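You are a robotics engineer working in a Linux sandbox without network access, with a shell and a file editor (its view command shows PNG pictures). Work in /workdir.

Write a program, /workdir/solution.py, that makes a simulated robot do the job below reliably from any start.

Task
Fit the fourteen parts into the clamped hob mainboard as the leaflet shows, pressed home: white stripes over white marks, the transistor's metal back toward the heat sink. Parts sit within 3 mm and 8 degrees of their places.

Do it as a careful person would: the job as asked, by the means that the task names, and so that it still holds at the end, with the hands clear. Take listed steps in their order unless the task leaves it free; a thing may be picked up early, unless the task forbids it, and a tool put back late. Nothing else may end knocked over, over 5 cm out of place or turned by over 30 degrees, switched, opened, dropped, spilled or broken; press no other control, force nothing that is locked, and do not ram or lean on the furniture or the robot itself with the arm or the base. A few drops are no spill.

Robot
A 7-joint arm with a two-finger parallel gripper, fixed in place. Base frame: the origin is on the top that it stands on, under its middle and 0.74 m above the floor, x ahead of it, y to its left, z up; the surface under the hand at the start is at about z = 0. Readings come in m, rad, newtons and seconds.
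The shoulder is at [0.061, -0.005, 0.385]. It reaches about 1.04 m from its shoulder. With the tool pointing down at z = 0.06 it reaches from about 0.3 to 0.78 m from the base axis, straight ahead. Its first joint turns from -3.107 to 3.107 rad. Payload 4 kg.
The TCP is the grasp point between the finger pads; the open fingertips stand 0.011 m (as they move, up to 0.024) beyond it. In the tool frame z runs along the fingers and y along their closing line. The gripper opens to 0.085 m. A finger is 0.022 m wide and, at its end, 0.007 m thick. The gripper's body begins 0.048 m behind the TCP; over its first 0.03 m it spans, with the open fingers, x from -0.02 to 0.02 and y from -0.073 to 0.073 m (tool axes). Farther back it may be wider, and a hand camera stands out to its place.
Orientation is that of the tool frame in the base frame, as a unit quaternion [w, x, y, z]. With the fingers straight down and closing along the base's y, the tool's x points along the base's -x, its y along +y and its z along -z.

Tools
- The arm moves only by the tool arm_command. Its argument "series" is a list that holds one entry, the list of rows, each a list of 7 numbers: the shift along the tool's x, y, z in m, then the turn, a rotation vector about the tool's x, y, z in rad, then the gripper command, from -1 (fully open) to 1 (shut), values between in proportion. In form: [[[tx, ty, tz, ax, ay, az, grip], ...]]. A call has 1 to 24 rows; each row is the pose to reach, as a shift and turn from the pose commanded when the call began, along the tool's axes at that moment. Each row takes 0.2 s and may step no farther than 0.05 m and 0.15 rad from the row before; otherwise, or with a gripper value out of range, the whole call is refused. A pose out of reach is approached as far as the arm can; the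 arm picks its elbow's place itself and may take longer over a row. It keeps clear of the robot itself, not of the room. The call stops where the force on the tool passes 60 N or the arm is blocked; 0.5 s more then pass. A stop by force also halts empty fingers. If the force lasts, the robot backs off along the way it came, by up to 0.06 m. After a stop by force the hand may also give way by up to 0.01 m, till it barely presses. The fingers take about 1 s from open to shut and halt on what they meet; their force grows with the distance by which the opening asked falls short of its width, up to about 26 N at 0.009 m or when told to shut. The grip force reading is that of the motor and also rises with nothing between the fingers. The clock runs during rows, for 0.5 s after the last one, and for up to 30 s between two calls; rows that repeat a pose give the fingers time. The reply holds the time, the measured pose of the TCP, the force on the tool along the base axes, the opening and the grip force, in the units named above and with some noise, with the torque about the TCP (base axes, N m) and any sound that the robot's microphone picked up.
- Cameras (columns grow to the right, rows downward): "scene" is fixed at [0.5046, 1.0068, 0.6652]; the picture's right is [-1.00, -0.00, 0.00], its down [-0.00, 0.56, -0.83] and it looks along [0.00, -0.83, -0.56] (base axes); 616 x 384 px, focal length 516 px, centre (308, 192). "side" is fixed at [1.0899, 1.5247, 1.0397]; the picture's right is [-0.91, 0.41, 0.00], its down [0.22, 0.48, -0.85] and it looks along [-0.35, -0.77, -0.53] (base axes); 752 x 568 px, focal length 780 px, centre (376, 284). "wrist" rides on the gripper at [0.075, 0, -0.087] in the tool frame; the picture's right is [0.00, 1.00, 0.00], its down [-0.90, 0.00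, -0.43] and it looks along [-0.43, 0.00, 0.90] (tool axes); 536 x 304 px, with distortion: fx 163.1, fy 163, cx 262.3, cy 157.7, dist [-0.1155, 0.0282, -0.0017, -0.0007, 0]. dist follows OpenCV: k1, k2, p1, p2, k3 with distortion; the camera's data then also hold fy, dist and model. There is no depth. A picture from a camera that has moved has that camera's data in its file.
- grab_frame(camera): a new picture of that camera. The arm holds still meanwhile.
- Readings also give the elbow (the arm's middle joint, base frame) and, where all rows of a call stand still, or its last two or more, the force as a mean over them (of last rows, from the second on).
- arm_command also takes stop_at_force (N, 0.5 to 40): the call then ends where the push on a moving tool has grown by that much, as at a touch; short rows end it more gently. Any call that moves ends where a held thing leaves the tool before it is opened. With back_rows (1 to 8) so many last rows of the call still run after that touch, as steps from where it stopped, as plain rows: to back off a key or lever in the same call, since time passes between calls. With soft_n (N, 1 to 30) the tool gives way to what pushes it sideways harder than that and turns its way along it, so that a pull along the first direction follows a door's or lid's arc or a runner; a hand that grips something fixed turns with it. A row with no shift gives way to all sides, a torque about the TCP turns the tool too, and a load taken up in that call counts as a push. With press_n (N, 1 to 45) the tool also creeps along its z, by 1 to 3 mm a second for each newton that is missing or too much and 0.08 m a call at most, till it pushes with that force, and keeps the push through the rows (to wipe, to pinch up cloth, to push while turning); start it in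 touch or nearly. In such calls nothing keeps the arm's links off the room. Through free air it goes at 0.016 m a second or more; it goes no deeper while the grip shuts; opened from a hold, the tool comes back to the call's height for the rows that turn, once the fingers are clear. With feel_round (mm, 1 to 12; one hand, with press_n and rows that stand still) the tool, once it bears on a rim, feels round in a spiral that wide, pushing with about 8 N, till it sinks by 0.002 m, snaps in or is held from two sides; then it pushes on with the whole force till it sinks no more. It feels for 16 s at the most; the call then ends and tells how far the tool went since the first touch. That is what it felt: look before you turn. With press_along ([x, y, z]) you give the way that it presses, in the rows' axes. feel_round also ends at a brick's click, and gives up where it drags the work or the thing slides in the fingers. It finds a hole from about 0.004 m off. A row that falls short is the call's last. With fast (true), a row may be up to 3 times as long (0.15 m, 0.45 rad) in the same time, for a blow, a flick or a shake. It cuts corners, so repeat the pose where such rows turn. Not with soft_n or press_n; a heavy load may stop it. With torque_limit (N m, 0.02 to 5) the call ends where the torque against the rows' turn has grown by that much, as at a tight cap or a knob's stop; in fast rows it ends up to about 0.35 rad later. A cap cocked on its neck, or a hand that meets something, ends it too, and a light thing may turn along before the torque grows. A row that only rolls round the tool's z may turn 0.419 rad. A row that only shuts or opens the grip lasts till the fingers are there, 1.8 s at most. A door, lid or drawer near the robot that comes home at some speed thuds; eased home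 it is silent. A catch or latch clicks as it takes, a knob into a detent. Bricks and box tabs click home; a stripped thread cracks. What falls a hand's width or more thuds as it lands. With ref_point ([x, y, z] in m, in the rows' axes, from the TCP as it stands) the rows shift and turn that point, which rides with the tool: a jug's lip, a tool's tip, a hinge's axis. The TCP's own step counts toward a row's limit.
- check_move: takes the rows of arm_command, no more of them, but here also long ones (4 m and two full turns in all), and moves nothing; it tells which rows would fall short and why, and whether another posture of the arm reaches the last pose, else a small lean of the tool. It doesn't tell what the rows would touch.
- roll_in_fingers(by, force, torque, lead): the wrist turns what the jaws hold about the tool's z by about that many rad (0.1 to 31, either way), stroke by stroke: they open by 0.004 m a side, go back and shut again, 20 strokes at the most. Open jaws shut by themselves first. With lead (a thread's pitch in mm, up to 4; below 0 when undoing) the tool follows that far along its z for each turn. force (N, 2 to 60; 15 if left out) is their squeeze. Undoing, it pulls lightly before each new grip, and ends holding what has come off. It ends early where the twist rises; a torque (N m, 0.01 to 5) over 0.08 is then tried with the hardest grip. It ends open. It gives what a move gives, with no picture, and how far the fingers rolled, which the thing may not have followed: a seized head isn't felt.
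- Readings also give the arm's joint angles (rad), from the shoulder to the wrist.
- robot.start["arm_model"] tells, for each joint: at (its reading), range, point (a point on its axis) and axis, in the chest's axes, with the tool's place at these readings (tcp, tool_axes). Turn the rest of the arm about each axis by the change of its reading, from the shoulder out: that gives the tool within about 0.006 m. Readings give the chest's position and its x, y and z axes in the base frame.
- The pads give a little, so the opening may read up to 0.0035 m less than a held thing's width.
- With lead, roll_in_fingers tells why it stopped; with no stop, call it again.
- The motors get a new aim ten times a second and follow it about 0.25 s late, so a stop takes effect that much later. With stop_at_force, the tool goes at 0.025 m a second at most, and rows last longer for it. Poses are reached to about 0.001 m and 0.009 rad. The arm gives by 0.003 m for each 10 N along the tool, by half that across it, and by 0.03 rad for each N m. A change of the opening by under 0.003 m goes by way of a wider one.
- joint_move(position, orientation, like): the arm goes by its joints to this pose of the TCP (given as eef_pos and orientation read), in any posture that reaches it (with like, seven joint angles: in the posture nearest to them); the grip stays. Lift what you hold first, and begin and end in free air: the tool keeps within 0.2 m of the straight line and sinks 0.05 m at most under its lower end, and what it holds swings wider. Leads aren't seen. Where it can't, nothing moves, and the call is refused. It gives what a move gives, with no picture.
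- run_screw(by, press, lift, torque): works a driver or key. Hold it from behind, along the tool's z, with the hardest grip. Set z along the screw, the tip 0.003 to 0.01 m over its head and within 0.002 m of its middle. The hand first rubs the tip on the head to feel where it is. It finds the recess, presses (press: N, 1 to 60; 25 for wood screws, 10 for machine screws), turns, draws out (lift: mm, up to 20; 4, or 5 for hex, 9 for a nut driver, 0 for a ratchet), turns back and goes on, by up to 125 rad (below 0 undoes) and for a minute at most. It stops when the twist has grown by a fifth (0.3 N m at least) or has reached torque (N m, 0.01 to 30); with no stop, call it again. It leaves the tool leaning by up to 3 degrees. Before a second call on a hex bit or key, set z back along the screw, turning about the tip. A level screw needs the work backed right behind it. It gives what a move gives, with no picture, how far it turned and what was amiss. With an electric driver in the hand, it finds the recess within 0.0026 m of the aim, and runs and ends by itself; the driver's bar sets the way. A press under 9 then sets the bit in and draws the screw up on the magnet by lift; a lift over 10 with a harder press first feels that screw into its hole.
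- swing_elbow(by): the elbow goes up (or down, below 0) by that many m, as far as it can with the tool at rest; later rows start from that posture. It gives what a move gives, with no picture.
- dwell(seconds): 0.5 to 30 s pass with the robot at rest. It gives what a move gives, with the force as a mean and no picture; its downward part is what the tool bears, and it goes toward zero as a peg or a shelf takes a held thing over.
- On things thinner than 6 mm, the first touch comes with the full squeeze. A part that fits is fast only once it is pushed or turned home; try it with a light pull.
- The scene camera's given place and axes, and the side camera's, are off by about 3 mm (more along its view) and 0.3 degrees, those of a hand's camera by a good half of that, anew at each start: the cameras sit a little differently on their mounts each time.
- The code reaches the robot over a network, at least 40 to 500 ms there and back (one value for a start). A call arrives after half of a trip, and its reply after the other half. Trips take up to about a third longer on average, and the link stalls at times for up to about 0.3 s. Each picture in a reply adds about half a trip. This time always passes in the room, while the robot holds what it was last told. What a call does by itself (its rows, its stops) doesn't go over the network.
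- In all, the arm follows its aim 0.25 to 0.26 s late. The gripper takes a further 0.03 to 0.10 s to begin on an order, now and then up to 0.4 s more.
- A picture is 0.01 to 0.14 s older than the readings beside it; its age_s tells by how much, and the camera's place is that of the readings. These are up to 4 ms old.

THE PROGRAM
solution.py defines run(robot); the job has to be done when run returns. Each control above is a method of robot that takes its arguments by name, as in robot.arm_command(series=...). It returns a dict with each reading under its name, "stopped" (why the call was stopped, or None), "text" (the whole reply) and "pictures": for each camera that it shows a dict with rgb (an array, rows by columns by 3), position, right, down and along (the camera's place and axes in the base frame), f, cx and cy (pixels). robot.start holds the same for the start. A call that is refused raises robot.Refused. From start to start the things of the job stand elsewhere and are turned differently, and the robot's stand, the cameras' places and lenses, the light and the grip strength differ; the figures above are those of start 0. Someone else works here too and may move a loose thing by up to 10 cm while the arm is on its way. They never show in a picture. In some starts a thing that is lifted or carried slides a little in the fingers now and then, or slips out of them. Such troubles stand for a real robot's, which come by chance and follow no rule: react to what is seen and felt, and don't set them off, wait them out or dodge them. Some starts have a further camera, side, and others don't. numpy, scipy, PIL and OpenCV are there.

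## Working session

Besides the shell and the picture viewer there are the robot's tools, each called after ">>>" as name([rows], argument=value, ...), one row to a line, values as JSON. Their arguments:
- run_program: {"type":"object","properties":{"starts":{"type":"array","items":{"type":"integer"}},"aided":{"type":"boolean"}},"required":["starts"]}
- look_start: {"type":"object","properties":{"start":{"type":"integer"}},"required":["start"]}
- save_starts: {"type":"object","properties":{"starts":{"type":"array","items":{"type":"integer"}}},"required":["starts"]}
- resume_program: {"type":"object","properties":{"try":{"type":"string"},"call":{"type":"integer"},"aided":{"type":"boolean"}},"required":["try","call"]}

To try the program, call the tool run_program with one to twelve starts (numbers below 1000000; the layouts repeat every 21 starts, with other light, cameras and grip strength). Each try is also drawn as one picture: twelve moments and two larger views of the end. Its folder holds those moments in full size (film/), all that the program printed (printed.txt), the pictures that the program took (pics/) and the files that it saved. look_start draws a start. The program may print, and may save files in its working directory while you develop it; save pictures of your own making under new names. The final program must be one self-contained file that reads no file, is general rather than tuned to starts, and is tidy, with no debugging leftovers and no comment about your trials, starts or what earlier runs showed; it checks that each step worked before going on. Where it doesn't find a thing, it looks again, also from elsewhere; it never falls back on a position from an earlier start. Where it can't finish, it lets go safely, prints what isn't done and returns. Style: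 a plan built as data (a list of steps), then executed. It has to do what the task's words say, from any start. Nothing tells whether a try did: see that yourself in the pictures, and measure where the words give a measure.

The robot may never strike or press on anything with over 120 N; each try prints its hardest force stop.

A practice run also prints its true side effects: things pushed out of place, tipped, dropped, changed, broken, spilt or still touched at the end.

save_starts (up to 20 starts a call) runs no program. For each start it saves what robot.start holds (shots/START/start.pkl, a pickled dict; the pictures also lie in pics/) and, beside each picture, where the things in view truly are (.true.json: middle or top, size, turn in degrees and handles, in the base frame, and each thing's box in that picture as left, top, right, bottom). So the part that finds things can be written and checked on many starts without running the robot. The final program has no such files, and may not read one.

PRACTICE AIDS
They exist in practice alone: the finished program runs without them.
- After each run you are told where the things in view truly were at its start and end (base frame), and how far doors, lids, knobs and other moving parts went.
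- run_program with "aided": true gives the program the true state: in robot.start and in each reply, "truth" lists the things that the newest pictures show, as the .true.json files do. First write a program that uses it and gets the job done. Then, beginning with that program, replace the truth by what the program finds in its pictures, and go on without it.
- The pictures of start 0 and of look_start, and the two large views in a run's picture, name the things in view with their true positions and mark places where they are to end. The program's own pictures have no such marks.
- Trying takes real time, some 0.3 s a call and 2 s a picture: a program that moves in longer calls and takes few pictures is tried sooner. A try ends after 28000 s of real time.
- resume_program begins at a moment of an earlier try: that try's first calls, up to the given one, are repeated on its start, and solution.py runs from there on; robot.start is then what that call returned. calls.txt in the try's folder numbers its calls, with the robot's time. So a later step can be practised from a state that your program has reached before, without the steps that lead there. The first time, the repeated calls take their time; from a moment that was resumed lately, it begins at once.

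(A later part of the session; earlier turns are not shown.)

```bash
cd /workdir; cat src/a_geom.py src/b_parts.py src/c_arm.py
```

```text
import collections
import functools
import itertools
from dataclasses import dataclass, replace

import cv2
import numpy as np
from scipy.optimize import least_squares
from scipy.spatial import ConvexHull
from scipy.spatial.transform import Rotation

MM = 0.001
DEG = np.pi / 180
X, Y, Z = np.eye(3)


# ---------------------------------------------------------------- geometry

def unit(v):
    return np.asarray(v, float) / (np.linalg.norm(v) + 1e-12)


def turn(vector):
    return cv2.Rodrigues(np.asarray(vector, float))[0]


def turn_vector(R):
    return Rotation.from_matrix(R).as_rotvec()


def wrap(angle):
    return (angle + np.pi) % (2 * np.pi) - np.pi


def frame(R=None, at=(0, 0, 0)):
    T = np.eye(4)
    T[:3, 3] = at
    if R is not None:
        T[:3, :3] = R
    return T


def inverse(T):
    return frame(T[:3, :3].T, -T[:3, :3].T @ T[:3, 3])


def apply(T, points):
    return np.asarray(points) @ T[:3, :3].T + T[:3, 3]


def shifted(T, by):
    return frame(T[:3, :3], T[:3, 3] + by)


def turned(T, vector, about):
    R = turn(vector)
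    return frame(R @ T[:3, :3], about + R @ (T[:3, 3] - about))


def gap(A, B):
    """Distance and angle between two poses."""
    return np.linalg.norm(A[:3, 3] - B[:3, 3]), np.linalg.norm(turn_vector(A[:3, :3].T @ B[:3, :3]))


def between(A, B, s):
    R = A[:3, :3] @ turn(s * turn_vector(A[:3, :3].T @ B[:3, :3]))
    return frame(R, A[:3, 3] + s * (B[:3, 3] - A[:3, 3]))


def swing(a, b):
    """The smallest rotation that takes direction a to direction b."""
    axis = np.cross(a, b)
    angle = np.arctan2(np.linalg.norm(axis), np.dot(a, b))
    return turn(angle * unit(axis if angle < 3.1415 else np.cross(a, X if abs(a[0]) < 0.9 else Y)))


def lattice(*axes):
    return np.array(list(itertools.product(*axes)), float)


def box_skin(low, high, step):
    """Points on the surface of a box."""
    points = lattice(*[np.linspace(a, b, int(np.ceil((b - a) / step)) + 1) for a, b in zip(low, high)])
    return points[(np.isclose(points, low) | np.isclose(points, high)).any(1)]


def tube_skin(radius, heights, count=14):
    angles = np.arange(count) * 2 * np.pi / count
    return np.array([[radius * np.cos(a), radius * np.sin(a), z] for z in heights for a in angles])



# ---------------------------------------------------------------- what things look like, in mm

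PIN = 6 * MM
BOARD_SIZE = np.array([216, 133]) * MM
BOARD_TOP = 20 * MM
FOAM_SIZE = np.array([190, 146]) * MM
FOAM_TOP = 14 * MM
LEAFLET_FOOT = np.array([420, 193]) * MM
LEAFLET_SLANT = 27 * DEG
SHARP = ('black', 'brown', 'grey', 'white', 'yellow', 'green', 'blue', 'purple', 'mirror')


class Solid:
    """A convex prism of one paint: an outline across one axis, and its ends along that axis."""

    def __init__(self, paint, outline, low, high, axis=2):
        self.paint, self.ends = paint, np.array([low, high]) * MM
        self.outline = np.array(outline, float) * MM
        self.axes = np.eye(3)[[i for i in range(3) if i != axis] + [axis]]
        self.edges = np.roll(self.outline, -1, 0) - self.outline
        self.out = np.array([unit(edge[::-1] * (1, -1)) for edge in self.edges])
        self.out *= np.sign(self.out[0] @ (self.outline[0] - self.outline.mean(0)))
        self.normals = np.vstack([np.c_[self.out, 0 * self.out[:, 0]], -Z, Z]) @ self.axes
        self.offsets = np.r_[(self.out * self.outline).sum(1), self.ends * (-1, 1)]
        self.corners = np.array([(*corner, end) for corner in self.outline for end in self.ends]) @ self.axes

    def patches(self, step):
        """Small pieces of the faces, and strips along their edges, as rows of middle and normal times area."""
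        def spread(low, high):
            count = max(1, round(abs(high - low) / step))
            return low + (high - low) * (np.arange(count) + 0.5) / count

        def rows(flat, heights, normal, area):
            points = np.array([(*point, height) for point in flat for height in heights])
            return np.c_[points @ self.axes, np.tile(normal @ self.axes * area / len(points), (len(points), 1))]

        cap = lattice(*map(spread, self.outline.min(0), self.outline.max(0)))
        cap = cap[(cap @ self.out.T <= self.offsets[:-2]).all(1)]
        lids, heights, tall = list(zip(self.ends[:, None], (-Z, Z))), spread(*self.ends), np.ptp(self.ends)
        faces, strips = [rows(cap, end, way, cv2.contourArea(np.float32(self.outline))) for end, way in lids], []
        for i, (corner, edge) in enumerate(zip(self.outline, self.edges)):
            length, out = np.linalg.norm(edge), np.r_[self.out[i], 0]
            line = corner + np.outer(spread(0, length), edge / length)
            faces.append(rows(line, heights, out, length * tall))
            strips += [rows(line, end, normal, length * MM) for end, way in lids for normal in (way, out)]
            if self.out[i] @ self.out[i - 1] < 0.8:
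                strips += [rows([corner], heights, np.r_[self.out[k], 0], tall * MM) for k in (i, i - 1)]
        return [(self.paint, np.vstack(faces))] + [('edge', np.vstack(strips))] * (self.paint in SHARP)


def block(paint, length, width, low, high, x=0, y=0):
    return Solid(paint, np.array([(-1, -1), (1, -1), (1, 1), (-1, 1)]) * (length / 2, width / 2) + (x, y), low, high)


def arc(radius, start=0, end=337.5, count=16):
    angles = np.linspace(start, end, count) * DEG
    return radius * np.c_[np.cos(angles), np.sin(angles)]


class Thing:
    """Solids that move together."""

    def __init__(self, solids, pose=None):
        self.solids, self.pose = solids, pose
        self.normals = np.vstack([solid.normals for solid in solids]).astype(np.float32)
        self.offsets = np.concatenate([solid.offsets for solid in solids]).astype(np.float32)
        self.starts = np.cumsum([0] + [len(solid.offsets) for solid in solids[:-1]])
        self.corners = np.vstack([solid.corners for solid in solids])
        self.centre = (self.corners.min(0) + self.corners.max(0)) / 2
        self.radius = np.linalg.norm(self.corners - self.centre, axis=1).max()

    def cast(self, eye, rays):
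        """For rays from the eye, in the thing's own frame: how far along each it is met, by each solid."""
        along = self.normals @ rays.T.astype(np.float32) + np.float32(1e-12)
        reach = (self.offsets - self.normals @ eye.astype(np.float32))[:, None] / along
        enter = np.maximum.reduceat(np.where(along < 0, reach, -np.inf), self.starts)
        leave = np.minimum.reduceat(np.where(along < 0, np.inf, reach), self.starts)
        return np.where((enter < leave) & (enter > 0), enter, np.inf)

    def boxes(self):
        bounds = [(solid.corners.min(0), solid.corners.max(0)) for solid in self.solids]
        return [(self.pose @ frame(at=(low + high) / 2), (high - low) / 2) for low, high in bounds]


class Part(Thing):
    """A part's own frame has its origin under the body's middle, z up and x along the board when it is fitted."""

    def __init__(self, name, seat, pins, solids, shape='box', turns=(0, 180), stands=False):
        self.name, self.shape, self.turns, self.stands = name, shape, turns, stands
        self.confirmed, self.handled, self.fitted, self.doubted, self.lost_at = False, False, False, False, None
        self.missed, self.failed, self.rested, self.fumbles = [], [], [], 0
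        self.lead = 0.03 if turns == (0,) else 0.008
        self.plainness = {'ring': 0.55, 'rod': 1.4}.get(shape, 1)  # copper hardly shows on the board; much looks like a fuse
        self.seat = np.r_[np.array(seat) * MM, 0]
        body = np.vstack([solid.corners for solid in solids])
        self.size = np.r_[2 * np.abs(body[:, :2]).max(0), body[:, 2].max()]
        self.middle, self.thin = Z * self.size[2] / 2, shape == 'box' and self.size[1] < 8 * MM
        self.flank = min(body[side * body[:, 0] > self.size[0] / 2 - 0.5 * MM, 2].max() for side in (1, -1))
        pins = [np.append(pin, 0)[:2] for pin in pins]
        self.pins = np.array([(*pin, 0) for pin in pins]).reshape(-1, 3) * MM
        super().__init__(solids + [block('pin', 0.6, 0.6, -PIN / MM, -0.5, *pin) for pin in pins])
        self.paints = sorted({'edge'} | {solid.paint for solid in self.solids})
        self.fine, self.coarse = self.surface(self.radius / 14), self.surface(self.radius / 6)
        areas = np.bincount(self.fine[2], np.linalg.norm(self.fine[1], axis=1), len(self.paints))
        weights = {paint: area * (1 if paint == 'black' else 3) for area, paint in zip(areas, self.paints) if paint in PAINTS}
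        self.telling = [max(weights, key=weights.get)] + ['metal'] * ('mirror' in self.paints)
        self.hull = self.corners[ConvexHull(self.corners).vertices]
        self.skin = np.vstack([self.coarse[0][::4], self.hull])
        self.rests = self.balances()

    def boxes(self):
        return [(self.pose @ frame(at=self.middle), self.size / 2)]

    def lose(self, place=None):
        """Forget the pose, but keep the place where the part was last known to be."""
        if self.lost_at is None and self.pose is not None:
            self.lost_at = apply(self.pose, self.middle)
        self.pose, self.lost_at = None, self.lost_at if place is None else place

    def balances(self):
        """The directions in the part's frame that may point up when it lies still on a level surface."""
        planes = ConvexHull(self.hull).equations
        normals, heights = planes[:, :3], -planes[:, :3] @ self.middle - planes[:, 3]
        steady = ((normals * heights[:, None]) @ normals.T - heights < 1e-5).all(1)
        ups = [Z] if self.shape == 'rod' else [Z, -Z, Y, X] if self.shape == 'can' else [Z, -Z]
        for up in -normals[steady][np.argsort(heights[steady])] if self.shape != 'rod' else ():
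            if abs(up[2]) < 0.95 and all((turn(angle * DEG * Z) @ up) @ other < 0.9 for angle in self.turns for other in ups[2:]):
                ups.append(up)
        return ups

    def surface(self, step):
        """The middles, the normals times the areas, and the paints' numbers of patches that cover the part."""
        patches = [item for solid in self.solids for item in solid.patches(step)]
        paints = np.concatenate([[self.paints.index(paint)] * len(rows) for paint, rows in patches])
        points, areas = np.hsplit(np.vstack([rows for _, rows in patches]).astype(np.float32), 2)
        outside = points + 0.02 * MM * areas / np.linalg.norm(areas, axis=1, keepdims=True)
        bare = np.maximum.reduceat(outside @ self.normals.T - self.offsets, self.starts, 1).min(1) > 0
        return points[bare], areas[bare], paints[bare]


def printed_box(paint, length, width, height):
    return [block(paint, length, width, 0, height), block('print', 0.65 * length, 4.5, height - 0.1, height + 0.05)]


def can_capacitor(paint, radius, height):
    stripe = np.vstack([arc(radius + 0.2, 134, 226, 6), arc(0.62 * radius, 226, 134, 2)])
    return [Solid(paint, arc(radius), 0, height), Solid('white', stripe, 4, height + 0.05),
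            Solid('any', arc(0.6 * radius), 1, height + 0.1)]


def parts_list():
    """The parts in the leaflet's order, with their seats on the board."""
    return [
        Part('heat sink', (-56, 42), (-28, 28),
             [block('metal', 80, 28, 0, 5)] + [block(*fin, x) for x in np.linspace(-39.2, 39.2, 13)
                                               for fin in (('metal', 1.6, 27.8, 4, 31.9), ('ridge', 0.8, 28, 5, 32))], stands=True),
        Part('transistor', (-82, 23), (-5.4, 0, 5.4),
             [block('black', 16, 3.6, 0, 21, y=-0.7), block('mirror', 15.5, 1.4, 0, 20.9, y=1.8), block('ridge', 15, 0.6, 20, 21, y=1.8)], turns=(0,)),
        Part('rectifier', (-36, 23), (-12.5, -2.5, 5, 12.5),
             [Solid('brown', [(-15, 0), (15, 0), (15, 20), (-10, 20), (-15, 15)], -2.5, 2.5, 1)], turns=(0,)),
        Part('black capacitor', (80, 42), (-15, 15), printed_box('black', 36, 17, 28)),
        Part('ring choke', (24, 42), (-8, 8),
             [block('black', 26, 14, 0, 3), Solid('copper', arc(16.5) + (0, 19.5), -4.5, 4.5, 1),
              Solid('copper', arc(13.5) + (0, 19.5), -7.9, 7.9, 1), Solid('any', arc(7) + (0, 19.5), -8, 8, 1)], 'ring'),
        Part('transformer', (78, 0), ((-6, -6), (6, -6), (-6, 6), (6, 6)),
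             [block('black', 17, 17, 0, 2), block('black', 21, 7, 2, 21), block('red', 13.5, 19, 3.5, 18)], stands=True),
        Part('grey capacitor', (20, 0), (-13, 13), printed_box('grey', 32, 19, 30)),
        Part('control card', (-58, -6), (-12, 5, 12),
             [block('black', 30, 4, 0, 4), block('green', 40, 1.6, 4, 28), block('black', 18, 2, 11, 21, -5, -1.8),
              block('any', 10, 0.4, 9, 23, 11, -1)], turns=(0,)),
        Part('relay', (4, -42), (-6, 6), printed_box('white', 19, 16, 16)),
        Part('yellow capacitor', (-34, -42), (-10.5, 10.5), printed_box('yellow', 27, 13, 22)),
        Part('fuse', (-82, -42), (), [Solid(paint, arc(3.15, 0, 330, 12) + (0, 3.15), low, high, 0) for paint, low, high in
                                      (('metal', -16, -10), ('white', -10, 10), ('metal', 10, 16))], 'rod'),
        Part('buzzer', (93, -42), (-5, 5), [Solid('black', arc(8), 0, 14), Solid('brass', arc(1.9), 1, 14.05)], 'can'),
        Part('purple can', (64, -42), (-2.5, 2.5), can_capacitor('purple', 6, 21), 'can', turns=(0,)),
        Part('blue can', (36, -42), (-3.75, 3.75), can_capacitor('blue', 7.5, 25), 'can', turns=(0,)),
    ]


def board_solids():
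    return [block('slate', 253, 147, -20, -1.5), block('orange', 216, 133, -2, 0),
            *[block('any', 14, 14, -2, 3, x) for x in (-112, 112)], *[block('any', 7, 10, 0, 11, x, -42) for x in (-94, -70)],
            block('white', 9, 18, -1, 0.05, 29, -42), block('white', 8, 16, -1, 0.05, 58, -42)]


def foam_solids():
    length, width = FOAM_SIZE / MM
    return [block('pink', length, width, -2, 0), block('shade', length + 1, width + 1, -FOAM_TOP / MM, -1)]


def leaflet_solids():
    """A block whose front is the leaflet's slanting face."""
    return [block('any', LEAFLET_FOOT[0] / MM + 4, 174, 0, 302, y=84)]


def stand_solids():
    return [block('any', 220, 360, -5, 105, 20, 45), block('any', 120, 120, 0, 500, 60), block('any', 220, 220, 0, 60)]


def hand_solids(width):
    """Generous bounds of what the hand hides from its camera."""
    tip, inner = fingertip(width) / MM, width / 2 / MM
    fingers = [block('any', length, thick + 1, tip - 40, tip - short, y=side * (inner + back + thick / 2))
               for side in (-1, 1) for length, thick, back, short in ((23, 7, 0, -0.5), (16, 7, 7, 6))]
    return fingers + [Solid('any', [(-inner - 17, tip - 33), (inner + 17, tip - 33), (85, -66), (85, -80), (-85, -80), (-85, -66)],
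                            -20, 20, 0)]

# ---------------------------------------------------------------- the arm

STROKE = 0.085
LOOK_OPENING = 0.02
STIFFNESS = 2300
DOWNWARD = np.diag([1.0, -1.0, -1.0])


def fingertip(width):
    """How far the fingertips stand beyond the TCP at this opening."""
    link = 0.05715
    return 0.011 + link * (np.sqrt(1 - (width / 2 / link - 0.1045) ** 2) - 0.769)


def grip_for(opening):
    return float(np.clip(1 - 2 * opening / STROKE, -1, 1))


class Kinematics:
    def __init__(self, start):
        model, chest = start['arm_model'], np.array(start['chest position'])
        self.zero, self.limits = np.array(model['at']), np.array(model['range'])
        self.points = np.array(model['point']) + chest
        self.axes = np.array([unit(axis) for axis in model['axis']])
        self.tool = frame(Rotation.from_matrix(np.array(model['tool_axes']).T).as_matrix(), model['tcp'] + chest)
        self.skew = np.array([np.cross(np.eye(3), axis) for axis in self.axes])
        tool, points, _ = self.forward(np.zeros(7))
        self.shoulder = np.array([*points[0, :2], points[1, 2]])
        self.upper, self.lower, self.hand = np.diff([*points[[1, 3, 5], 2], tool[2, 3]])

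    def forward(self, joints):
        delta = (np.asarray(joints) - self.zero)[:, None, None]
        turns = np.eye(3) + np.sin(delta) * self.skew + (1 - np.cos(delta)) * self.skew @ self.skew
        R, t, points, axes = np.eye(3), np.zeros(3), np.empty((7, 3)), np.empty((7, 3))
        for i in range(7):
            points[i], axes[i] = R @ self.points[i] + t, R @ self.axes[i]
            R = R @ turns[i]
            t = points[i] - R @ self.points[i]
        return frame(R, t) @ self.tool, points, axes

    def margin(self, joints):
        return np.minimum(joints - self.limits[:, 0], self.limits[:, 1] - joints).min(-1)

    def postures(self, T):
        """Postures with the elbow up that put the tool at T, as (ease, joints), the easiest first."""
        reach = T[:3, 3] - self.hand * T[:3, 2] - self.shoulder
        length = np.linalg.norm(reach)
        if not 0.262 < length < self.upper + self.lower - 0.012 or np.hypot(*reach[:2]) < 0.15:
            return []
        ahead = reach / length
        up = unit(Z - ahead * ahead[2])
        cosine = (self.upper ** 2 + length ** 2 - self.lower ** 2) / (2 * self.upper * length)
        found = []
        for swivel in (0, 0.35, -0.35, 0.7, -0.7):
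            arm = cosine * ahead + np.sqrt(1 - cosine ** 2) * turn(swivel * ahead) @ up
            forearm = (reach - self.upper * arm) / self.lower
            j1, j2 = np.arctan2(arm[1], arm[0]), np.arccos(arm[2])
            R = turn(j1 * Z) @ turn(j2 * Y)
            x, y, z = R.T @ forearm
            j3, j4 = -np.arctan2(y, x), np.arccos(np.clip(z, -1, 1))
            W = (R @ turn(-j3 * Z) @ turn(j4 * Y)).T @ T[:3, :3] @ np.diag([-1, -1, 1])
            for side in (1, -1):
                j5, j6 = -np.arctan2(side * W[1, 2], side * W[0, 2]), side * np.arccos(np.clip(W[2, 2], -1, 1))
                j7 = -np.arctan2(side * W[2, 1], -side * W[2, 0])
                joints = np.array([j1, j2, j3, j4, j5, j6, j7])
                room = self.margin(joints)
                if room > 0.08 and abs(j5) < 2.1:
                    found.append((min(room, 0.5) - 0.3 * abs(swivel) - 0.03 * abs(j5), joints))
        return sorted(found, key=lambda item: -item[0])

    def track(self, joints, poses):
        """The posture in which the least joint motion through these poses ends, or None if it meets a limit."""
        for T in poses:
            for _ in range(6):
                tool, points, axes = self.forward(joints)
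                miss = np.r_[T[:3, 3] - tool[:3, 3], 0.3 * cv2.Rodrigues(T[:3, :3] @ tool[:3, :3].T)[0].ravel()]
                if np.linalg.norm(miss) < 2 * MM:
                    break
                jacobian = np.vstack([np.cross(axes, tool[:3, 3] - points).T, 0.3 * axes.T])
                step = jacobian.T @ np.linalg.solve(jacobian @ jacobian.T + 1e-4 * np.eye(6), miss)
                joints = joints + step * min(1, 0.25 / np.abs(step).max())
            if self.margin(joints) < 0.04 or np.linalg.norm(miss) > 5 * MM or points[3, 2] < 0.36:
                return None
        return joints

    def ease(self, T):
        found = self.postures(T)
        return found[0][0] if found else -np.inf

    def bearing(self, T):
        """A pose as azimuth, radius, height, lean and roll about the arm's column."""
        x, y = T[:2, 3] - self.shoulder[:2]
        azimuth = np.arctan2(y, x)
        R = turn(-azimuth * Z) @ T[:3, :3]
        lean = swing(-Z, R[:, 2])
        level = lean.T @ R
        return np.array([azimuth, np.hypot(x, y), T[2, 3], *turn_vector(lean)[:2], np.arctan2(level[1, 0], level[0, 0])])

    def pose(self, bearing):
        azimuth, radius, height, lean_x, lean_y, roll = bearing
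        R = turn(azimuth * Z) @ turn([lean_x, lean_y, 0]) @ turn(roll * Z) @ DOWNWARD
        return frame(R, [*(self.shoulder[:2] + radius * np.array([np.cos(azimuth), np.sin(azimuth)])), height])


class Arm:
    def __init__(self, robot):
        self.robot, self.kinematics, self.grip, self.snapped = robot, Kinematics(robot.start), -1.0, False
        self.read(robot.start)
        self.aim = self.pose

    def read(self, reply):
        w, x, y, z = reply['orientation']
        self.pose = frame(Rotation.from_quat([x, y, z, w]).as_matrix(), reply['eef_pos'])
        self.joints, self.force = np.array(reply['joint angles']), np.array(reply.get('mean force', reply['force']))
        self.width, self.stopped, self.reply = reply['width'], reply['stopped'], reply
        heard = str(reply.get('heard'))
        self.snapped = (self.snapped or 'snap' in heard) and heard.rfind('pop') <= heard.rfind('snap')

    def rows(self, poses, grips):
        steps = [inverse(self.aim) @ T for T in poses]
        return [[*map(float, S[:3, 3]), *map(float, turn_vector(S[:3, :3])), float(g)] for S, g in zip(steps, grips)]

    def follow(self, poses, grips=None, **options):
        """Run the tool through these poses; tells whether it got to the last one."""
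        grips = [self.grip] * len(poses) if grips is None else grips
        for i in range(0, len(poses), 22):
            batch, width = poses[i:i + 22], self.width
            self.read(self.robot.arm_command(series=[self.rows(batch, grips[i:i + 22])], **options))
            self.aim, self.grip = batch[-1], grips[i + len(batch) - 1]
            short = 'out of reach' in self.reply['text']
            if self.stopped or short or 'press_n' in options:
                self.aim = self.pose
            if 'left the tool' in str(self.stopped) and (self.grip < 1 or abs(self.width - width) < 2 * MM):
                k = i + int(np.argmin([np.dot(gap(T, self.pose), (1, 0.2)) for T in batch]))
                onto = self.line(self.aim, poses[k])
                return self.follow(onto + poses[k + 1:], [grips[k]] * len(onto) + grips[k + 1:], **options)
            if self.stopped or short:
                return False
        return True

    def line(self, start, end, step=0.045, angle=0.13):
        distance, turning = gap(start, end)
        count = max(1, int(np.ceil(max(distance / step, turning / angle))))
        return [between(start, end, (k + 1) / count) for k in range(count)]

    def move(self, T, step=0.045, rest=1, **options):
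        return self.follow(self.line(self.aim, T, step) + [T] * rest, **options)

    def open_to(self, width, wait=0):
        self.follow([self.aim] * (1 + wait), [grip_for(width)] * (1 + wait))

    def rest(self):
        """Wait until the tool has caught up with its aim; tells whether it is about there."""
        for _ in range(3):
            before = self.pose
            if gap(before, self.aim)[0] > 1.8 * MM:
                self.follow([self.aim])
            if gap(before, self.pose)[0] < 0.5 * MM:
                break
        away = gap(self.pose, self.aim)[0]
        self.aim = self.pose if away > 2.5 * MM else self.aim
        return away < 0.015

    def rise(self, height):
        """Go straight up, also past a stop."""
        goal = shifted(self.aim, Z * height)
        if height > 0 and not self.move(goal, step=0.008 if height < 0.07 else 0.03, rest=0):
            self.move(shifted(self.aim, Z * max(goal[2, 3] - self.aim[2, 3], 0)), step=0.008, rest=0)

    def ease_off(self, push=0.0):
        """Give way to the forces on the tool, but for this push downward."""
        force = np.array(self.reply['force'])
        for _ in range(3):
            excess = force - push * Z
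            if np.abs(excess).max() < 1.2:
                break
            self.move(shifted(self.aim, 0.85 * excess * (np.abs(excess) > 0.8) / STIFFNESS), rest=2)
            force = self.force

    def press(self, force, rows=7, shift=0 * Z, **options):
        """Push straight down, moving sideways by this shift; tells whether something has snapped home."""
        self.follow([shifted(self.aim, shift)] * rows, press_n=force, press_along=(-self.aim[2, :3]).tolist(), **options)
        return self.snapped

    def miss(self, T, point):
        return apply(T, point) - apply(self.pose, point)

    def steer(self, T, point, **options):
        """Move so that this point of the tool comes to where it is at T; a slight turn is left as it is."""
        twist = turn_vector(T[:3, :3] @ self.pose[:3, :3].T)
        aim = turned(self.aim, twist * (np.linalg.norm(twist) > 0.016), apply(self.aim, point))
        return self.move(shifted(aim, self.miss(T, point)), **options)

    def jump(self, T, joints):
        x, y, z, w = map(float, Rotation.from_matrix(T[:3, :3]).as_quat())
        try:
            self.read(self.robot.joint_move(position=T[:3, 3].tolist(), orientation=[w, x, y, z], like=joints.tolist()))
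        except self.robot.Refused:
            return False
        self.aim = self.pose
        return not self.stopped
```

```bash
cd /workdir; cat src/d_world.py src/g_scene.py src/g_travel.py
```

```text
# ---------------------------------------------------------------- keeping clear, and choosing grips

PAD = 22 * MM
HAND = np.vstack([box_skin((-20, -38, -100), (20, 38, -48), 13), tube_skin(39, (-100, -120, -140)),
                  tube_skin(48, np.arange(-160, -350, -30)), box_skin((-56, -19, -124), (-33, 19, -83), 13),
                  box_skin((40, -46, -173), (83, 46, -144), 23),
                  [(x, y, z) for x, z in ((62, -93), (74, -88), (86, -83), (98, -107), (74, -118), (50, -110))
                   for y in (-14, 0, 14)]]) * MM
FINGER = np.vstack([lattice(np.linspace(-11, 11, 7), (0, 3.3, 6.7), (0, -4, -9, -16, -26, -37)),
                    lattice((-7.5, 0, 7.5), (10, 13.7), (-6.5, -12, -18, -25, -32)),
                    [(x, y, z) for x in (-17, -6, 6, 17) for y, z in ((8, -39), (17, -39), (24, -43), (31, -48),
                                                                     (36, -56), (36, -70), (36, -85))]]) * MM


def finger_points(width):
    points = FINGER + [0, width / 2, fingertip(width)]
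    return np.vstack([points, points * [1, -1, 1]])


class Obstacles:
    """The table and a set of boxes, each given as its pose and half size."""

    def __init__(self, boxes):
        self.table = 0.0
        self.back = np.array([inverse(T) for T, _ in boxes]).reshape(-1, 4, 4)
        self.half = np.array([half for _, half in boxes]).reshape(-1, 3)

    def distances(self, points, which=slice(None)):
        back = self.back[which]
        over = np.abs(points @ back[:, :3, :3].transpose(0, 2, 1) + back[:, None, :3, 3]) - self.half[which, None]
        return np.sqrt((np.maximum(over, 0) ** 2).sum(-1)) + np.minimum(over.max(-1), 0)

    def clearance(self, points, enough=0.03, tall_factor=1):
        """How far these points are from everything; the distances from tall things count so many times."""
        middle = (points.min(0) + points.max(0)) / 2
        near = self.distances(middle[None])[:, 0] < np.linalg.norm(points.max(0) - middle) + enough
        distances = self.distances(points, near).min(1) * np.where(self.half[near, 2] > 0.1, tall_factor, 1)
        return min(enough, points[:, 2].min() - self.table, distances.min(initial=1))

    def shortfall(self, T, widths, fingers, body):
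        """By how much the hand at T lacks these clearances at these openings; at most zero if it is clear."""
        lack = fingers - self.clearance(apply(T, np.vstack([finger_points(w) for w in widths])), fingers + 0.01)
        return max(lack, body - self.clearance(apply(T, HAND), body + 0.01))

    def above(self, T, points, margin):
        """The pose raised until these points of the tool have this much room."""
        while T[2, 3] < 0.5 and (lack := margin - self.clearance(apply(T, points), margin + 0.01, 2)) > 0:
            T = shifted(T, Z * max(lack, 2 * MM))
        return T


@dataclass
class Grip:
    """The tool's pose in the part's frame."""
    hand: np.ndarray
    width: float
    hold: float


def contact_patch(part, axis):
    """Points of the part's middle section that pads closing along this axis would bear on, and the width there."""
    x, y, z = (np.linspace(-s / 2, s / 2, int(s / (1.3 * MM)) + 2) for s in part.size)
    line = np.linspace(-0.7, 0.7, 2) * MM
    if part.shape == 'can' and abs(axis[2]) < 0.5:
        return part.middle + lattice(line, z) @ np.stack([np.cross(Z, axis), Z]), part.size[0]
    if part.shape == 'rod':
        return part.middle + lattice(line, x) @ np.stack([np.cross(X, axis), X]), part.size[1]
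    along = np.argmax(np.abs(axis))
    points = lattice(*[[0] if i == along else values for i, values in enumerate((x, y, z))])
    if part.shape == 'ring' and along == 0:
        points = lattice([0], y, (part.size[2] - part.size[0]) / 2 + np.linspace(-2, 2, 4) * MM)
    if part.shape == 'box' and along == 0:
        points = points[points[:, 2] + part.middle[2] < part.flank + 0.2 * MM]
    if along == 2:
        return part.middle - Z * PIN / 2 + points, part.size[2] + PIN
    return part.middle + points, part.size[along]


def closing_axes(part, pose):
    """Directions in the part's frame along which the fingers may close, as it lies."""
    up = pose[2, :3]
    if part.shape == 'rod':
        return [unit(np.cross(X, up))]
    if part.shape == 'can' and abs(up[2]) < 0.95:
        return [unit(np.cross(Z, up))] + [Z] * int(abs(up[2]) < 0.3)
    if part.shape == 'can':
        return [turn(angle * Z) @ X for angle in np.arange(0, 180, 30) * DEG]
    return [axis for axis in (X, Y, Z) if abs(axis @ up) < 0.62]


def best_grip(part, axes, places, least):
    """The firmest grip with these tool axes that is clear at each place (pose, obstacles, play, clearance)."""
    patch, width = contact_patch(part, axes[:, 1])
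    flat, across = (patch - part.middle) @ axes[:, [0, 2]], (patch[0] - part.middle) @ axes[:, 1]
    step = 1.0 * MM
    span = np.abs(flat[:, 0]).max() + 8 * MM
    tips = lattice(np.arange(-int(span / step), int(span / step) + 1) * step,
                   np.arange(flat[:, 1].min() + 2 * MM, min(flat[:, 1].max() + 6 * MM, flat[:, 1].min() + 0.03), step))
    inside = np.minimum(PAD / 2 - np.abs(flat[:, 0] - tips[:, :1]), tips[:, 1:] - flat[:, 1])
    cover = np.clip(inside / (2 * MM), 0, 1)
    weight = cover.sum(1) + 1e-9
    centre = cover @ flat / weight[:, None]
    spread = np.sqrt(np.maximum(cover @ (flat ** 2).sum(1) / weight - (centre ** 2).sum(1), 0))
    lever = np.linalg.norm((centre @ axes[:, [0, 2]].T)[:, :2], axis=1)
    hold = 5 * np.tanh(spread / (5 * MM)) - 0.12 * lever / MM - 0.03 * np.abs(centre[:, 0] - tips[:, 0]) / MM
    hold -= 0.02 * (tips[:, 1] - flat[:, 1].min()) / MM
    hold[spread < least] = -np.inf
    while np.isfinite(hold.max()):
        i = np.argmax(hold)
        hand = frame(axes, part.middle + axes @ [tips[i, 0], across, tips[i, 1] - fingertip(width)])
        for pose, obstacles, play, clear in places:
            lack = obstacles.shortfall(pose @ hand, (width, min(width + 2 * play, STROKE)), clear, clear + 4 * MM)
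            if lack > 0:
                hold[np.linalg.norm(tips - tips[i], axis=1) < max(lack, step / 2)] = -np.inf
                break
        else:
            return Grip(hand, width, hold[i])
    return None


def tool_axes(part, pose, tilts):
    """Tool axes in the part's frame for each way to close on it, with the fingers tilted by these angles."""
    for axis in closing_axes(part, pose):
        down = unit(axis * (axis @ pose[2, :3]) - pose[2, :3])
        for y, tilt in itertools.product((axis, -axis), tilts):
            z = turn(tilt * DEG * y) @ down
            yield np.stack([np.cross(y, z), y, z], 1), tilt



# ---------------------------------------------------------------- what stands where

WORKPLACE = (1.5, 0.9)
UNSEEN_HEIGHT = 0.09  # a thin, shiny top doesn't show, so unknown things count as this tall
BOUNDLESS_TABLE = Thing([block('table', 4000, 4000, -30, 0)], frame())
COME_IN_FOAM = ('transistor', 'rectifier', 'control card')
SEARCH_ORDER = ('yellow capacitor', 'blue can', 'purple can', 'ring choke', 'transformer', 'heat sink', 'control card',
                'black capacitor', 'grey capacitor', 'rectifier', 'relay', 'transistor', 'buzzer', 'fuse')


class Scene:
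    def __init__(self):
        self.parts, self.clutter, self.foreign = parts_list(), [], []
        self.table, self.green = BOUNDLESS_TABLE, np.zeros((0, 3))
        self.board = Thing(board_solids())
        self.foams, self.tall = [], [Thing(stand_solids(), frame())]

    def things(self, but=()):
        """All that stands on the table, as far as its place is known."""
        return [thing for thing in (self.board, *self.foams, *self.tall, *self.parts) if thing.pose is not None and thing not in but]

    def obstacles(self, but=()):
        return Obstacles([box for thing in self.things(but) for box in thing.boxes()] + self.clutter)

    def floor(self, height=0.0):
        """The board's frame, at this height over the table."""
        return frame(self.board.pose[:3, :3], (*self.board.pose[:2, 3], height))

    def seats(self, part):
        return [self.board.pose @ frame(turn(angle * DEG * Z), part.seat) for angle in part.turns]

    def loose(self):
        return [part for part in self.parts if not part.fitted]

    def loose_near(self, pose, part, within):
        """The other loose parts that come this close to the part at this pose, the nearest first."""
        box = Obstacles([(pose @ frame(at=part.middle), part.size / 2)])
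        others = [(box.distances(apply(other.pose, other.skin)).min(), other) for other in self.loose()
                  if other is not part and other.pose is not None]
        return [other for room, other in sorted(others, key=lambda item: item[0]) if room < within]

    def ground(self, points, but=None):
        """The height of what a thing would rest on at these points."""
        heights = np.zeros(points.shape[:-1])
        fitted = [part for part in self.parts if part.fitted and part is not but]
        for pose, half in self.board.boxes()[:2] + [thing.boxes()[0] for thing in self.foams + fitted]:
            heights[(np.abs(apply(inverse(pose), points)[..., :2]) < half[:2]).all(-1)] = pose[2, 3] + half[2]
        return heights

    def on_board(self, part):
        return part.pose is not None and self.ground(apply(part.pose, part.middle), part) > FOAM_TOP + 2 * MM

    def in_foam(self, part):
        """Tells whether the part stands with its pins in a foam block."""
        return part.pose[2, 2] > 0.9 and np.allclose((part.pose[2, 3], self.ground(part.pose[:3, 3])), FOAM_TOP, atol=PIN / 2)

    def edge_holding(self, part):
        """The direction into the foam block in whose edge the part's pins stick, if they do."""
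        for foam in self.foams if part.pose[2, 2] > 0.95 and len(part.pins) else ():
            x, y, z = apply(inverse(foam.pose), part.pose[:3, 3])
            beyond = np.abs((x, y)) - FOAM_SIZE / 2
            if abs(z) < PIN / 2 and abs(beyond.max()) < np.abs(part.pins).max() + 4 * MM:
                return -foam.pose[:3, beyond.argmax()] * np.sign((x, y)[beyond.argmax()])
        return None

    def on_table(self, points, margin=0.0):
        top = self.table.solids[0]
        return (apply(inverse(self.table.pose), points)[..., :2] @ top.out.T < top.offsets[:-2] - margin).all(-1)

    def map_out(self, pictures):
        """Find the table's outline, the wall, the leaflet and the foam blocks; tells whether all are there."""
        if not pictures:
            return False
        unhidden = [np.float32(picture.render([BOUNDLESS_TABLE, self.tall[0]])[1] == 'table') for picture in pictures]

        def shows(points, paint):
            seen = np.array([np.where(picture.sample(points, mask) > 0.99, likeness(picture.sample(points), paint) > 1.5, np.nan)
                             for picture, mask in zip(pictures, unhidden)])
            return np.nansum(seen, 0), np.isfinite(seen).sum(0)

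        def pink(points):
            count, views = shows(points, 'pink')
            return (2 * count - views) / np.maximum(views, 1)

        def covered(points):
            count, views = shows(points, 'table')
            return np.where(count > 0, -1, (views > 0) * self.on_table(points))

        sheet = Sheet(self.floor(), WORKPLACE, 5 * MM)
        green = cv2.morphologyEx(np.uint8(shows(sheet.points, 'table')[0] > 0), cv2.MORPH_OPEN, np.ones((9, 9)))
        if not green.any():
            return False
        self.green = np.vstack([self.green, sheet.place(cv2.convexHull(cv2.findNonZero(green))[:, 0])])
        outline = cv2.approxPolyDP(cv2.convexHull(np.float32(apply(inverse(sheet.pose), self.green)[:, :2])), 0.01, True)[:, 0]
        self.table = Thing([Solid('table', outline / MM, -30, 0)], self.floor())
        self.foams = [Thing(foam_solids(), pose) for vote, pose in find_rectangles(pink, self.floor(FOAM_TOP), WORKPLACE, FOAM_SIZE, 3) if vote > 0.55]
        vote, foot = find_rectangles(covered, self.floor() @ frame(at=0.25 * Y), (1.0, 0.5), LEAFLET_FOOT, 1, np.arange(-30, 31, 5) * DEG)[0]
        face = foot @ frame(turn(-LEAFLET_SLANT * X), -Y * LEAFLET_FOOT[1] / 2)
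        behind = max(outline[:, 1].max(), apply(inverse(self.floor()), foot[:3, 3])[1] + LEAFLET_FOOT[1] / 2)
        wall = Thing([block('any', 3000, 100, 0, 900, y=behind / MM + 50)], self.floor())
        self.tall[1:] = [wall, Thing(leaflet_solids(), face)]
        debug('map', round(vote, 2), apply(inverse(self.floor()), foot[:3, 3]), len(self.foams))
        return vote > 0.4 and len(self.foams) == 2

    def judge(self, part, place, pictures, count=3, thorough=True):
        """The part's pose near this place as the pictures show it, or None if they don't show the place."""
        views = views_of(part, place, pictures, [self.table, *self.things([part])], count)
        levels = np.unique(self.ground(place + np.vstack([0 * Z, tube_skin(part.radius / 2, [0], 8)]), part))
        return estimate(part, place, views, levels, self.obstacles([part]), thorough) if views else None

    def match(self, part, pose, pictures):
        """How well the pictures agree with the part at this pose, or None if they don't show it."""
        views = views_of(part, apply(pose, part.middle), pictures, [self.table, *self.things([part])], 3)
        tallies = [view.tally(pose[None], view.shown(pose, part.fine)) for view in views]
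        return sum((value * cover).sum() for value, cover in tallies) / (sum(cover.sum() for _, cover in tallies) + 1) if views else None

    def spot(self, pictures, parts, least=0.1, around=None, span=WORKPLACE, rises=(5,)):
        """Give a rough pose to those of these parts that the pictures show where nothing known stands."""
        sheet = Sheet(self.floor() if around is None else frame(at=around * (1, 1, 0)), span, 2.5 * MM)
        ground = self.ground(sheet.points)
        points = np.vstack([np.dstack([sheet.points[..., :2], ground + rise * MM]) for rise in rises])
        shares, total = dict.fromkeys(PAINTS, 0), 3
        for picture in pictures:
            depth, paints = picture.render([self.table, *self.things()])
            rays = picture.pose[:3, 3] - points
            distance = np.linalg.norm(rays, axis=-1)
            weight = np.float32((picture.sample(points, depth * (paints != 'any')) > distance - 5 * MM) * rays[..., 2] / distance ** 3)
            for paint, purity in purities(picture.rgb, backdrop(picture.rgb, paints)).items():
                shares[paint] += weight * np.nan_to_num(picture.sample(points, purity))
            total += weight
        layers = points.reshape(-1, *ground.shape, 3)
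        near = 1 / (1 + (np.maximum(np.linalg.norm(layers[0] - self.board.pose[:3, 3], axis=-1) - 0.4, 0) / 0.1) ** 2)
        room = Obstacles([box for thing in self.tall for box in thing.boxes()]).distances(layers[0].reshape(-1, 3)).min(0)
        near *= np.clip(room.reshape(ground.shape) / (12 * MM), 0, 1)
        in_foam = cv2.erode(np.uint8(np.abs(ground - FOAM_TOP) < MM), np.ones((11, 11)))
        for part in sorted(parts, key=lambda part: SEARCH_ORDER.index(part.name)):
            prior = near * (1 + 1.5 * in_foam * (part.name in COME_IN_FOAM and not part.handled))
            for place in part.missed:
                prior = prior * np.where(np.linalg.norm((layers[0] - place)[..., :2], axis=-1) < part.radius + 5 * MM, 0.4, 1)
            evidence = sum(shares[paint] for paint in part.telling) / total
            self.pick_out(part, pictures, sheet, layers, evidence.reshape(-1, *ground.shape), prior, least * part.plainness)

    def pick_out(self, part, pictures, sheet, layers, evidence, prior, least):
        """Put the part on that patch of its colour which it fits best; the evidence is given at layers of points."""
        inner, outer = np.prod(np.sort(part.size)[1:]) ** 0.5 / 4 / sheet.cell, 1.3 * part.radius / sheet.cell
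        votes = prior * [cv2.GaussianBlur(layer, (0, 0), inner) - cv2.GaussianBlur(layer, (0, 0), outer) for layer in evidence]
        heights, votes = votes.argmax(0), votes.max(0)
        for other in self.loose():
            if other.pose is not None:
                cells = sheet.cells(apply(inverse(sheet.pose) @ other.pose, other.hull))
                cv2.fillConvexPoly(votes, cv2.convexHull(np.int32(cells.round())), 0)
        cells = [cell for vote, cell in sheet.peaks(votes, part.radius + 5 * MM, 7) if vote > max(least / 2, 0.3 * votes.max())]
        if part.lost_at is not None:
            cells.append(np.unravel_index(np.linalg.norm(sheet.points - part.lost_at, axis=-1).argmin(), votes.shape)[::-1])
        found = []
        for x, y in cells:
            place = layers[heights[y, x], y, x]
            place = np.r_[place[:2], max(place[2], layers[0, y, x, 2] - 5 * MM + part.size.min() / 2)]
            foreign = Obstacles(self.foreign).distances(place[None]).min(initial=1) < 3 * MM
            guess = None if foreign and part.confirmed or not votes[y, x] else self.judge(part, place, pictures, thorough=False)
            if guess and guess.fit > least and guess.match > 2 * least - 0.3:
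                found.append((prior[y, x] * guess.merit * (0.4 if foreign else 1), guess, votes[y, x]))
        debug('spot', part.name, [(round(float(v), 2), round(g.match, 2), round(float(r), 2), round(g.fit, 2), apply(inverse(self.floor()), g.pose[:3, 3]).round(3).tolist()) for r, g, v in found])
        if found:
            part.pose = max(found, key=lambda item: item[0])[1].pose

    def confirm(self, part):
        """The part has been made out from close by, so whatever stands there is not foreign to the job."""
        part.confirmed, part.lost_at = True, None
        self.foreign = [box for box in self.foreign if np.linalg.norm((box[0] - part.pose)[:2, 3]) > part.radius + 0.015]

    def mistaken(self, part, guess, pictures):
        """Tells whether another loose part explains the pictures clearly better than this guess; it is then put there."""
        place, part.pose = apply(guess.pose, part.middle), None
        for other in self.loose():
            if other is not part and 0.6 < other.radius / part.radius < 1.7:
                rival = self.judge(other, place, pictures, thorough=False)
                if rival and rival.match > max(guess.match + 0.1, 0.4) and rival.merit > max(guess.merit, 0.25) \
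                        and np.linalg.norm(apply(rival.pose, other.middle) - place) < 0.6 * other.radius:
                    other.pose = rival.pose
                    return True
        part.pose = guess.pose
        return False

    def find_clutter(self, pictures):
        """Box in whatever else stands about: columns that look strange and that no picture sees through."""
        sheet, sights = Sheet(self.floor(), WORKPLACE, 5 * MM), []
        for picture in pictures:
            depth, paints = picture.render([self.table, *self.things()])
            strange = np.uint8(backdrop(picture.rgb, paints) < 1)
            plain = 1 - cv2.dilate(strange | np.uint8(paints == 'any'), np.ones((4, 4)))
            sights.append((picture, depth * plain, cv2.dilate(cv2.erode(strange, np.ones((2, 2))), np.ones((5, 5)))))
        ground = self.ground(sheet.points)
        known = Obstacles([box for thing in self.things(self.foams) for box in thing.boxes()])
        room = np.array([known.distances(row).min(0) for row in np.dstack([sheet.points[..., :2], ground + 5 * MM])])
        standing, heights = self.on_table(sheet.points, 0.03) & (room > 12 * MM), np.zeros(ground.shape)
        for rise in np.arange(5, 120, 10) * MM:
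            points = np.dstack([sheet.points[..., :2], ground + rise])
            through = sum(picture.sample(points, depth) > np.linalg.norm(points - picture.pose[:3, 3], axis=-1)
                          for picture, depth, _ in sights)
            odd = sum(picture.sample(points, strange) > 0.5 for picture, _, strange in sights)
            standing &= (through == 0) & (odd > (rise < 0.01))
            heights[standing] = ground[standing] + (rise + 10 * MM if rise < 0.11 else 0.3)
        raised = cv2.erode(np.uint8(ground > 0), np.ones((5, 5))) > 0
        bare = cv2.erode(np.uint8(ground == 0), np.ones((5, 5))) > 0
        _, labels, stats, _ = cv2.connectedComponentsWithStats(np.uint8(bare & (heights > 0)))
        heights = np.where((labels > 0) & (stats[labels, cv2.CC_STAT_AREA] > 4), np.maximum(heights, UNSEEN_HEIGHT), heights * raised)
        self.clutter = []
        for row, line in enumerate(heights.reshape(len(heights) // 2, 2, -1, 2).max((1, 3))):
            for height, run in itertools.groupby(range(len(line)), line.__getitem__):
                if height:
                    run = list(run)
                    middle = sheet.place((run[0] + run[-1] + 0.5, 2 * row + 0.5)) + Z * height / 2
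                    self.clutter.append((frame(sheet.pose[:3, :3], middle), np.array([len(run) * sheet.cell, sheet.cell, height / 2])))

# ---------------------------------------------------------------- travelling and looking

def route(arm, goal, joints, obstacles, points, calm=0):
    """Tool poses from the arm's aim up, across and down to the goal, turning as the joints would on the way there.

    On a calm route the tool stands upright and at an easy reach for most of the way."""
    kinematics = arm.kinematics
    start, end = kinematics.bearing(arm.aim), kinematics.bearing(goal)

    def attitude(share):
        T = kinematics.forward(arm.joints + share * (joints - arm.joints))[0]
        return turn(-kinematics.bearing(T)[0] * Z) @ T[:3, :3]

    first, last = (turn_vector(attitude(share).T @ turn(-bearing[0] * Z) @ T[:3, :3])
                   for share, bearing, T in ((0, start, arm.aim), (1, end, goal)))
    length = max(gap(arm.aim, goal)[0], 0.2 * np.abs(joints - arm.joints).max()) + 0.3 * calm
    shares, path = np.linspace(0, 1, 3 + int(length / 0.015)), []
    for share in shares:
        bearing = start + share * (end - start)
        T = kinematics.pose(bearing)
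        T[:3, :3] = turn(bearing[0] * Z) @ attitude(share) @ turn(first + share * (last - first))
        bearing, weight = kinematics.bearing(T), calm * min(1, 4 * share, 4 - 4 * share)
        bearing[1] += weight * (np.clip(bearing[1], 0.38, 0.62) - bearing[1])
        bearing[3:5] *= 1 - weight
        path.append(obstacles.above(kinematics.pose(bearing), points, min(0.035, 0.009 + 0.4 * length * min(share, 1 - share))))
    heights = np.array([T[2, 3] for T in path])
    for i, T in enumerate(path):
        T[2, 3] = (heights - 0.015 * np.maximum(np.abs(np.arange(len(path)) - i) - 2, 0)).max()
    rising = arm.line(arm.aim, path[0], 0.02) + [path[0]] if path[0][2, 3] > arm.aim[2, 3] + MM else []
    poses = [path[0]]
    for T, ahead in zip(path[1:], path[2:] + [None]):
        if ahead is None or len(arm.line(poses[-1], ahead, 0.04)) > 1:
            poses += arm.line(poses[-1], T, 0.04)
    if path[-1][2, 3] > goal[2, 3] + MM:
        poses += [path[-1]] * 2 + arm.line(path[-1], goal, 0.015)
    return rising, poses[1:] + [goal] * 2


def detour(arm, goal, joints, obstacles, points):
    """Postures that lead by the joints from above the arm's aim to above the goal, clear of the obstacles."""
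    kinematics = arm.kinematics
    for lifts in sorted(lattice(*[(0, 0.04, 0.09, 0.16, 0.26)] * 2), key=sum):
        tops = [obstacles.above(shifted(T, lift * Z), points, 0.03) for T, lift in zip((arm.aim, goal), lifts)]
        first, last = (kinematics.track(posture, arm.line(T, top)) for posture, T, top in zip((arm.joints, joints), (arm.aim, goal), tops))
        if first is not None and last is not None:
            postures = np.linspace(first, last, 4 * int(np.ceil(np.abs(last - first).max() / 0.8 + 0.01)) + 1)
            if all(obstacles.clearance(apply(kinematics.forward(posture)[0], points), 0.03, 2) > 0.022 for posture in postures):
                return tops[0], postures[4::4]
    return None


def travel(arm, goal, obstacles, opening=None, load=(), onward=()):
    """Take the tool to the goal clear of the obstacles, setting the opening on the way; tells whether it is there."""
    kinematics = arm.kinematics
    openings = [arm.width] if opening is None else np.linspace(arm.width, opening, 4)
    points = np.vstack([HAND, *map(finger_points, openings), np.reshape(load, (-1, 3))])
    grip = arm.grip if opening is None else grip_for(opening)

    def sound(joints, poses):
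        reached = kinematics.track(joints, [*poses, *onward])
        return reached is not None and abs(reached[4]) < 2.4 and abs(reached[2]) < 1.2 and kinematics.margin(reached) > 0.07

    def postures():
        found = [item for item in kinematics.postures(goal) if sound(item[1], [goal])]
        return [joints for _, joints in sorted(found, key=lambda item: np.linalg.norm(item[1] - arm.joints) - 6 * item[0])]

    for calm, joints in itertools.product((0, 0.6, 1), postures()[:3]):
        rising, poses = route(arm, goal, joints, obstacles, points, calm)
        if max(T[2, 3] for T in poses) < max(arm.aim[2, 3], goal[2, 3], 0.2) + 0.2 and sound(arm.joints, rising + poses):
            debug('travel', calm, len(poses), arm.joints.round(2), joints.round(2))
            if arm.follow(rising + poses, [arm.grip] * len(rising) + [grip] * len(poses)):
                return arm.rest()
            debug('SHORT', arm.joints.round(2), arm.reply['text'][:200])
            if arm.stopped:
                return False
            break
    for joints in postures():
        if plan := detour(arm, goal, joints, obstacles, points):
            debug('DETOUR', len(plan[1]), plan[0][2, 3].round(2), arm.joints.round(2), joints.round(2))
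            arm.move(plan[0], step=0.03)
            if all(arm.jump(kinematics.forward(posture)[0], posture) for posture in plan[1]):
                rising, poses = route(arm, goal, joints, obstacles, points)
                if arm.follow(rising + poses, [arm.grip] * len(rising) + [grip] * len(poses)):
                    return arm.rest()
            if arm.stopped:
                return False
    debug('NOWAY', (arm.aim, arm.joints, goal, points, list(onward), obstacles.back, obstacles.half, arm.width) if 'Fake' in str(type(arm.robot)) else len(postures()))
    return False


def viewpoint(arm, camera, target, direction, radius, distances, obstacles):
    """A tool pose from which the hand camera sees this ball from about that direction, as close as may be."""
    options = []
    ways = [unit(turn(swerve * Z) @ direction + steeper * Z)
            for swerve in (0, 0.5, -0.5) for steeper in (0, 0.6, 2)]
    if direction[2] > 0.95:
        ways = [direction] + [unit(Z + lean * turn(angle * Z) @ X) for angle in np.arange(8) * np.pi / 4 for lean in (0.3, 0.7)]
    for yaw, pitch in lattice(np.arange(16) * np.pi / 8, np.array([-15, 0, 18, 34]) * DEG):
        R = turn(yaw * Z) @ turn(pitch * Y) @ DOWNWARD
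        effort = 0.12 * gap(frame(R), arm.aim)[1]
        for way in ways:
            x, y, z = -way @ R @ camera[:3, :3]
            for distance in distances:
                extent = np.arctan(radius / distance)
                if z > 0.5 and abs(np.arctan(x / z)) < min(0.67, 1 - extent) and extent - 0.8 < np.arctan(y / z) < 0.1 - extent:
                    cost = np.log(distance) + 1.2 * np.arccos(min(way @ direction, 1)) + effort + 0.2 * abs(x / z)
                    options.append((cost, R, target + distance * way))
    sight = np.linspace(0.25, 1, 12)[:, None]
    for _, R, eye in sorted(options, key=lambda option: option[0]):
        T = frame(R, eye - R @ camera[:3, 3])
        if arm.kinematics.ease(T) > 0.15 and obstacles.shortfall(T, [LOOK_OPENING], 0.014, 0.018) <= 0 \
                and obstacles.distances(target + sight * (eye - target) + 0.004 * Z).min(initial=1) > -0.002:
            return T
    return None
```

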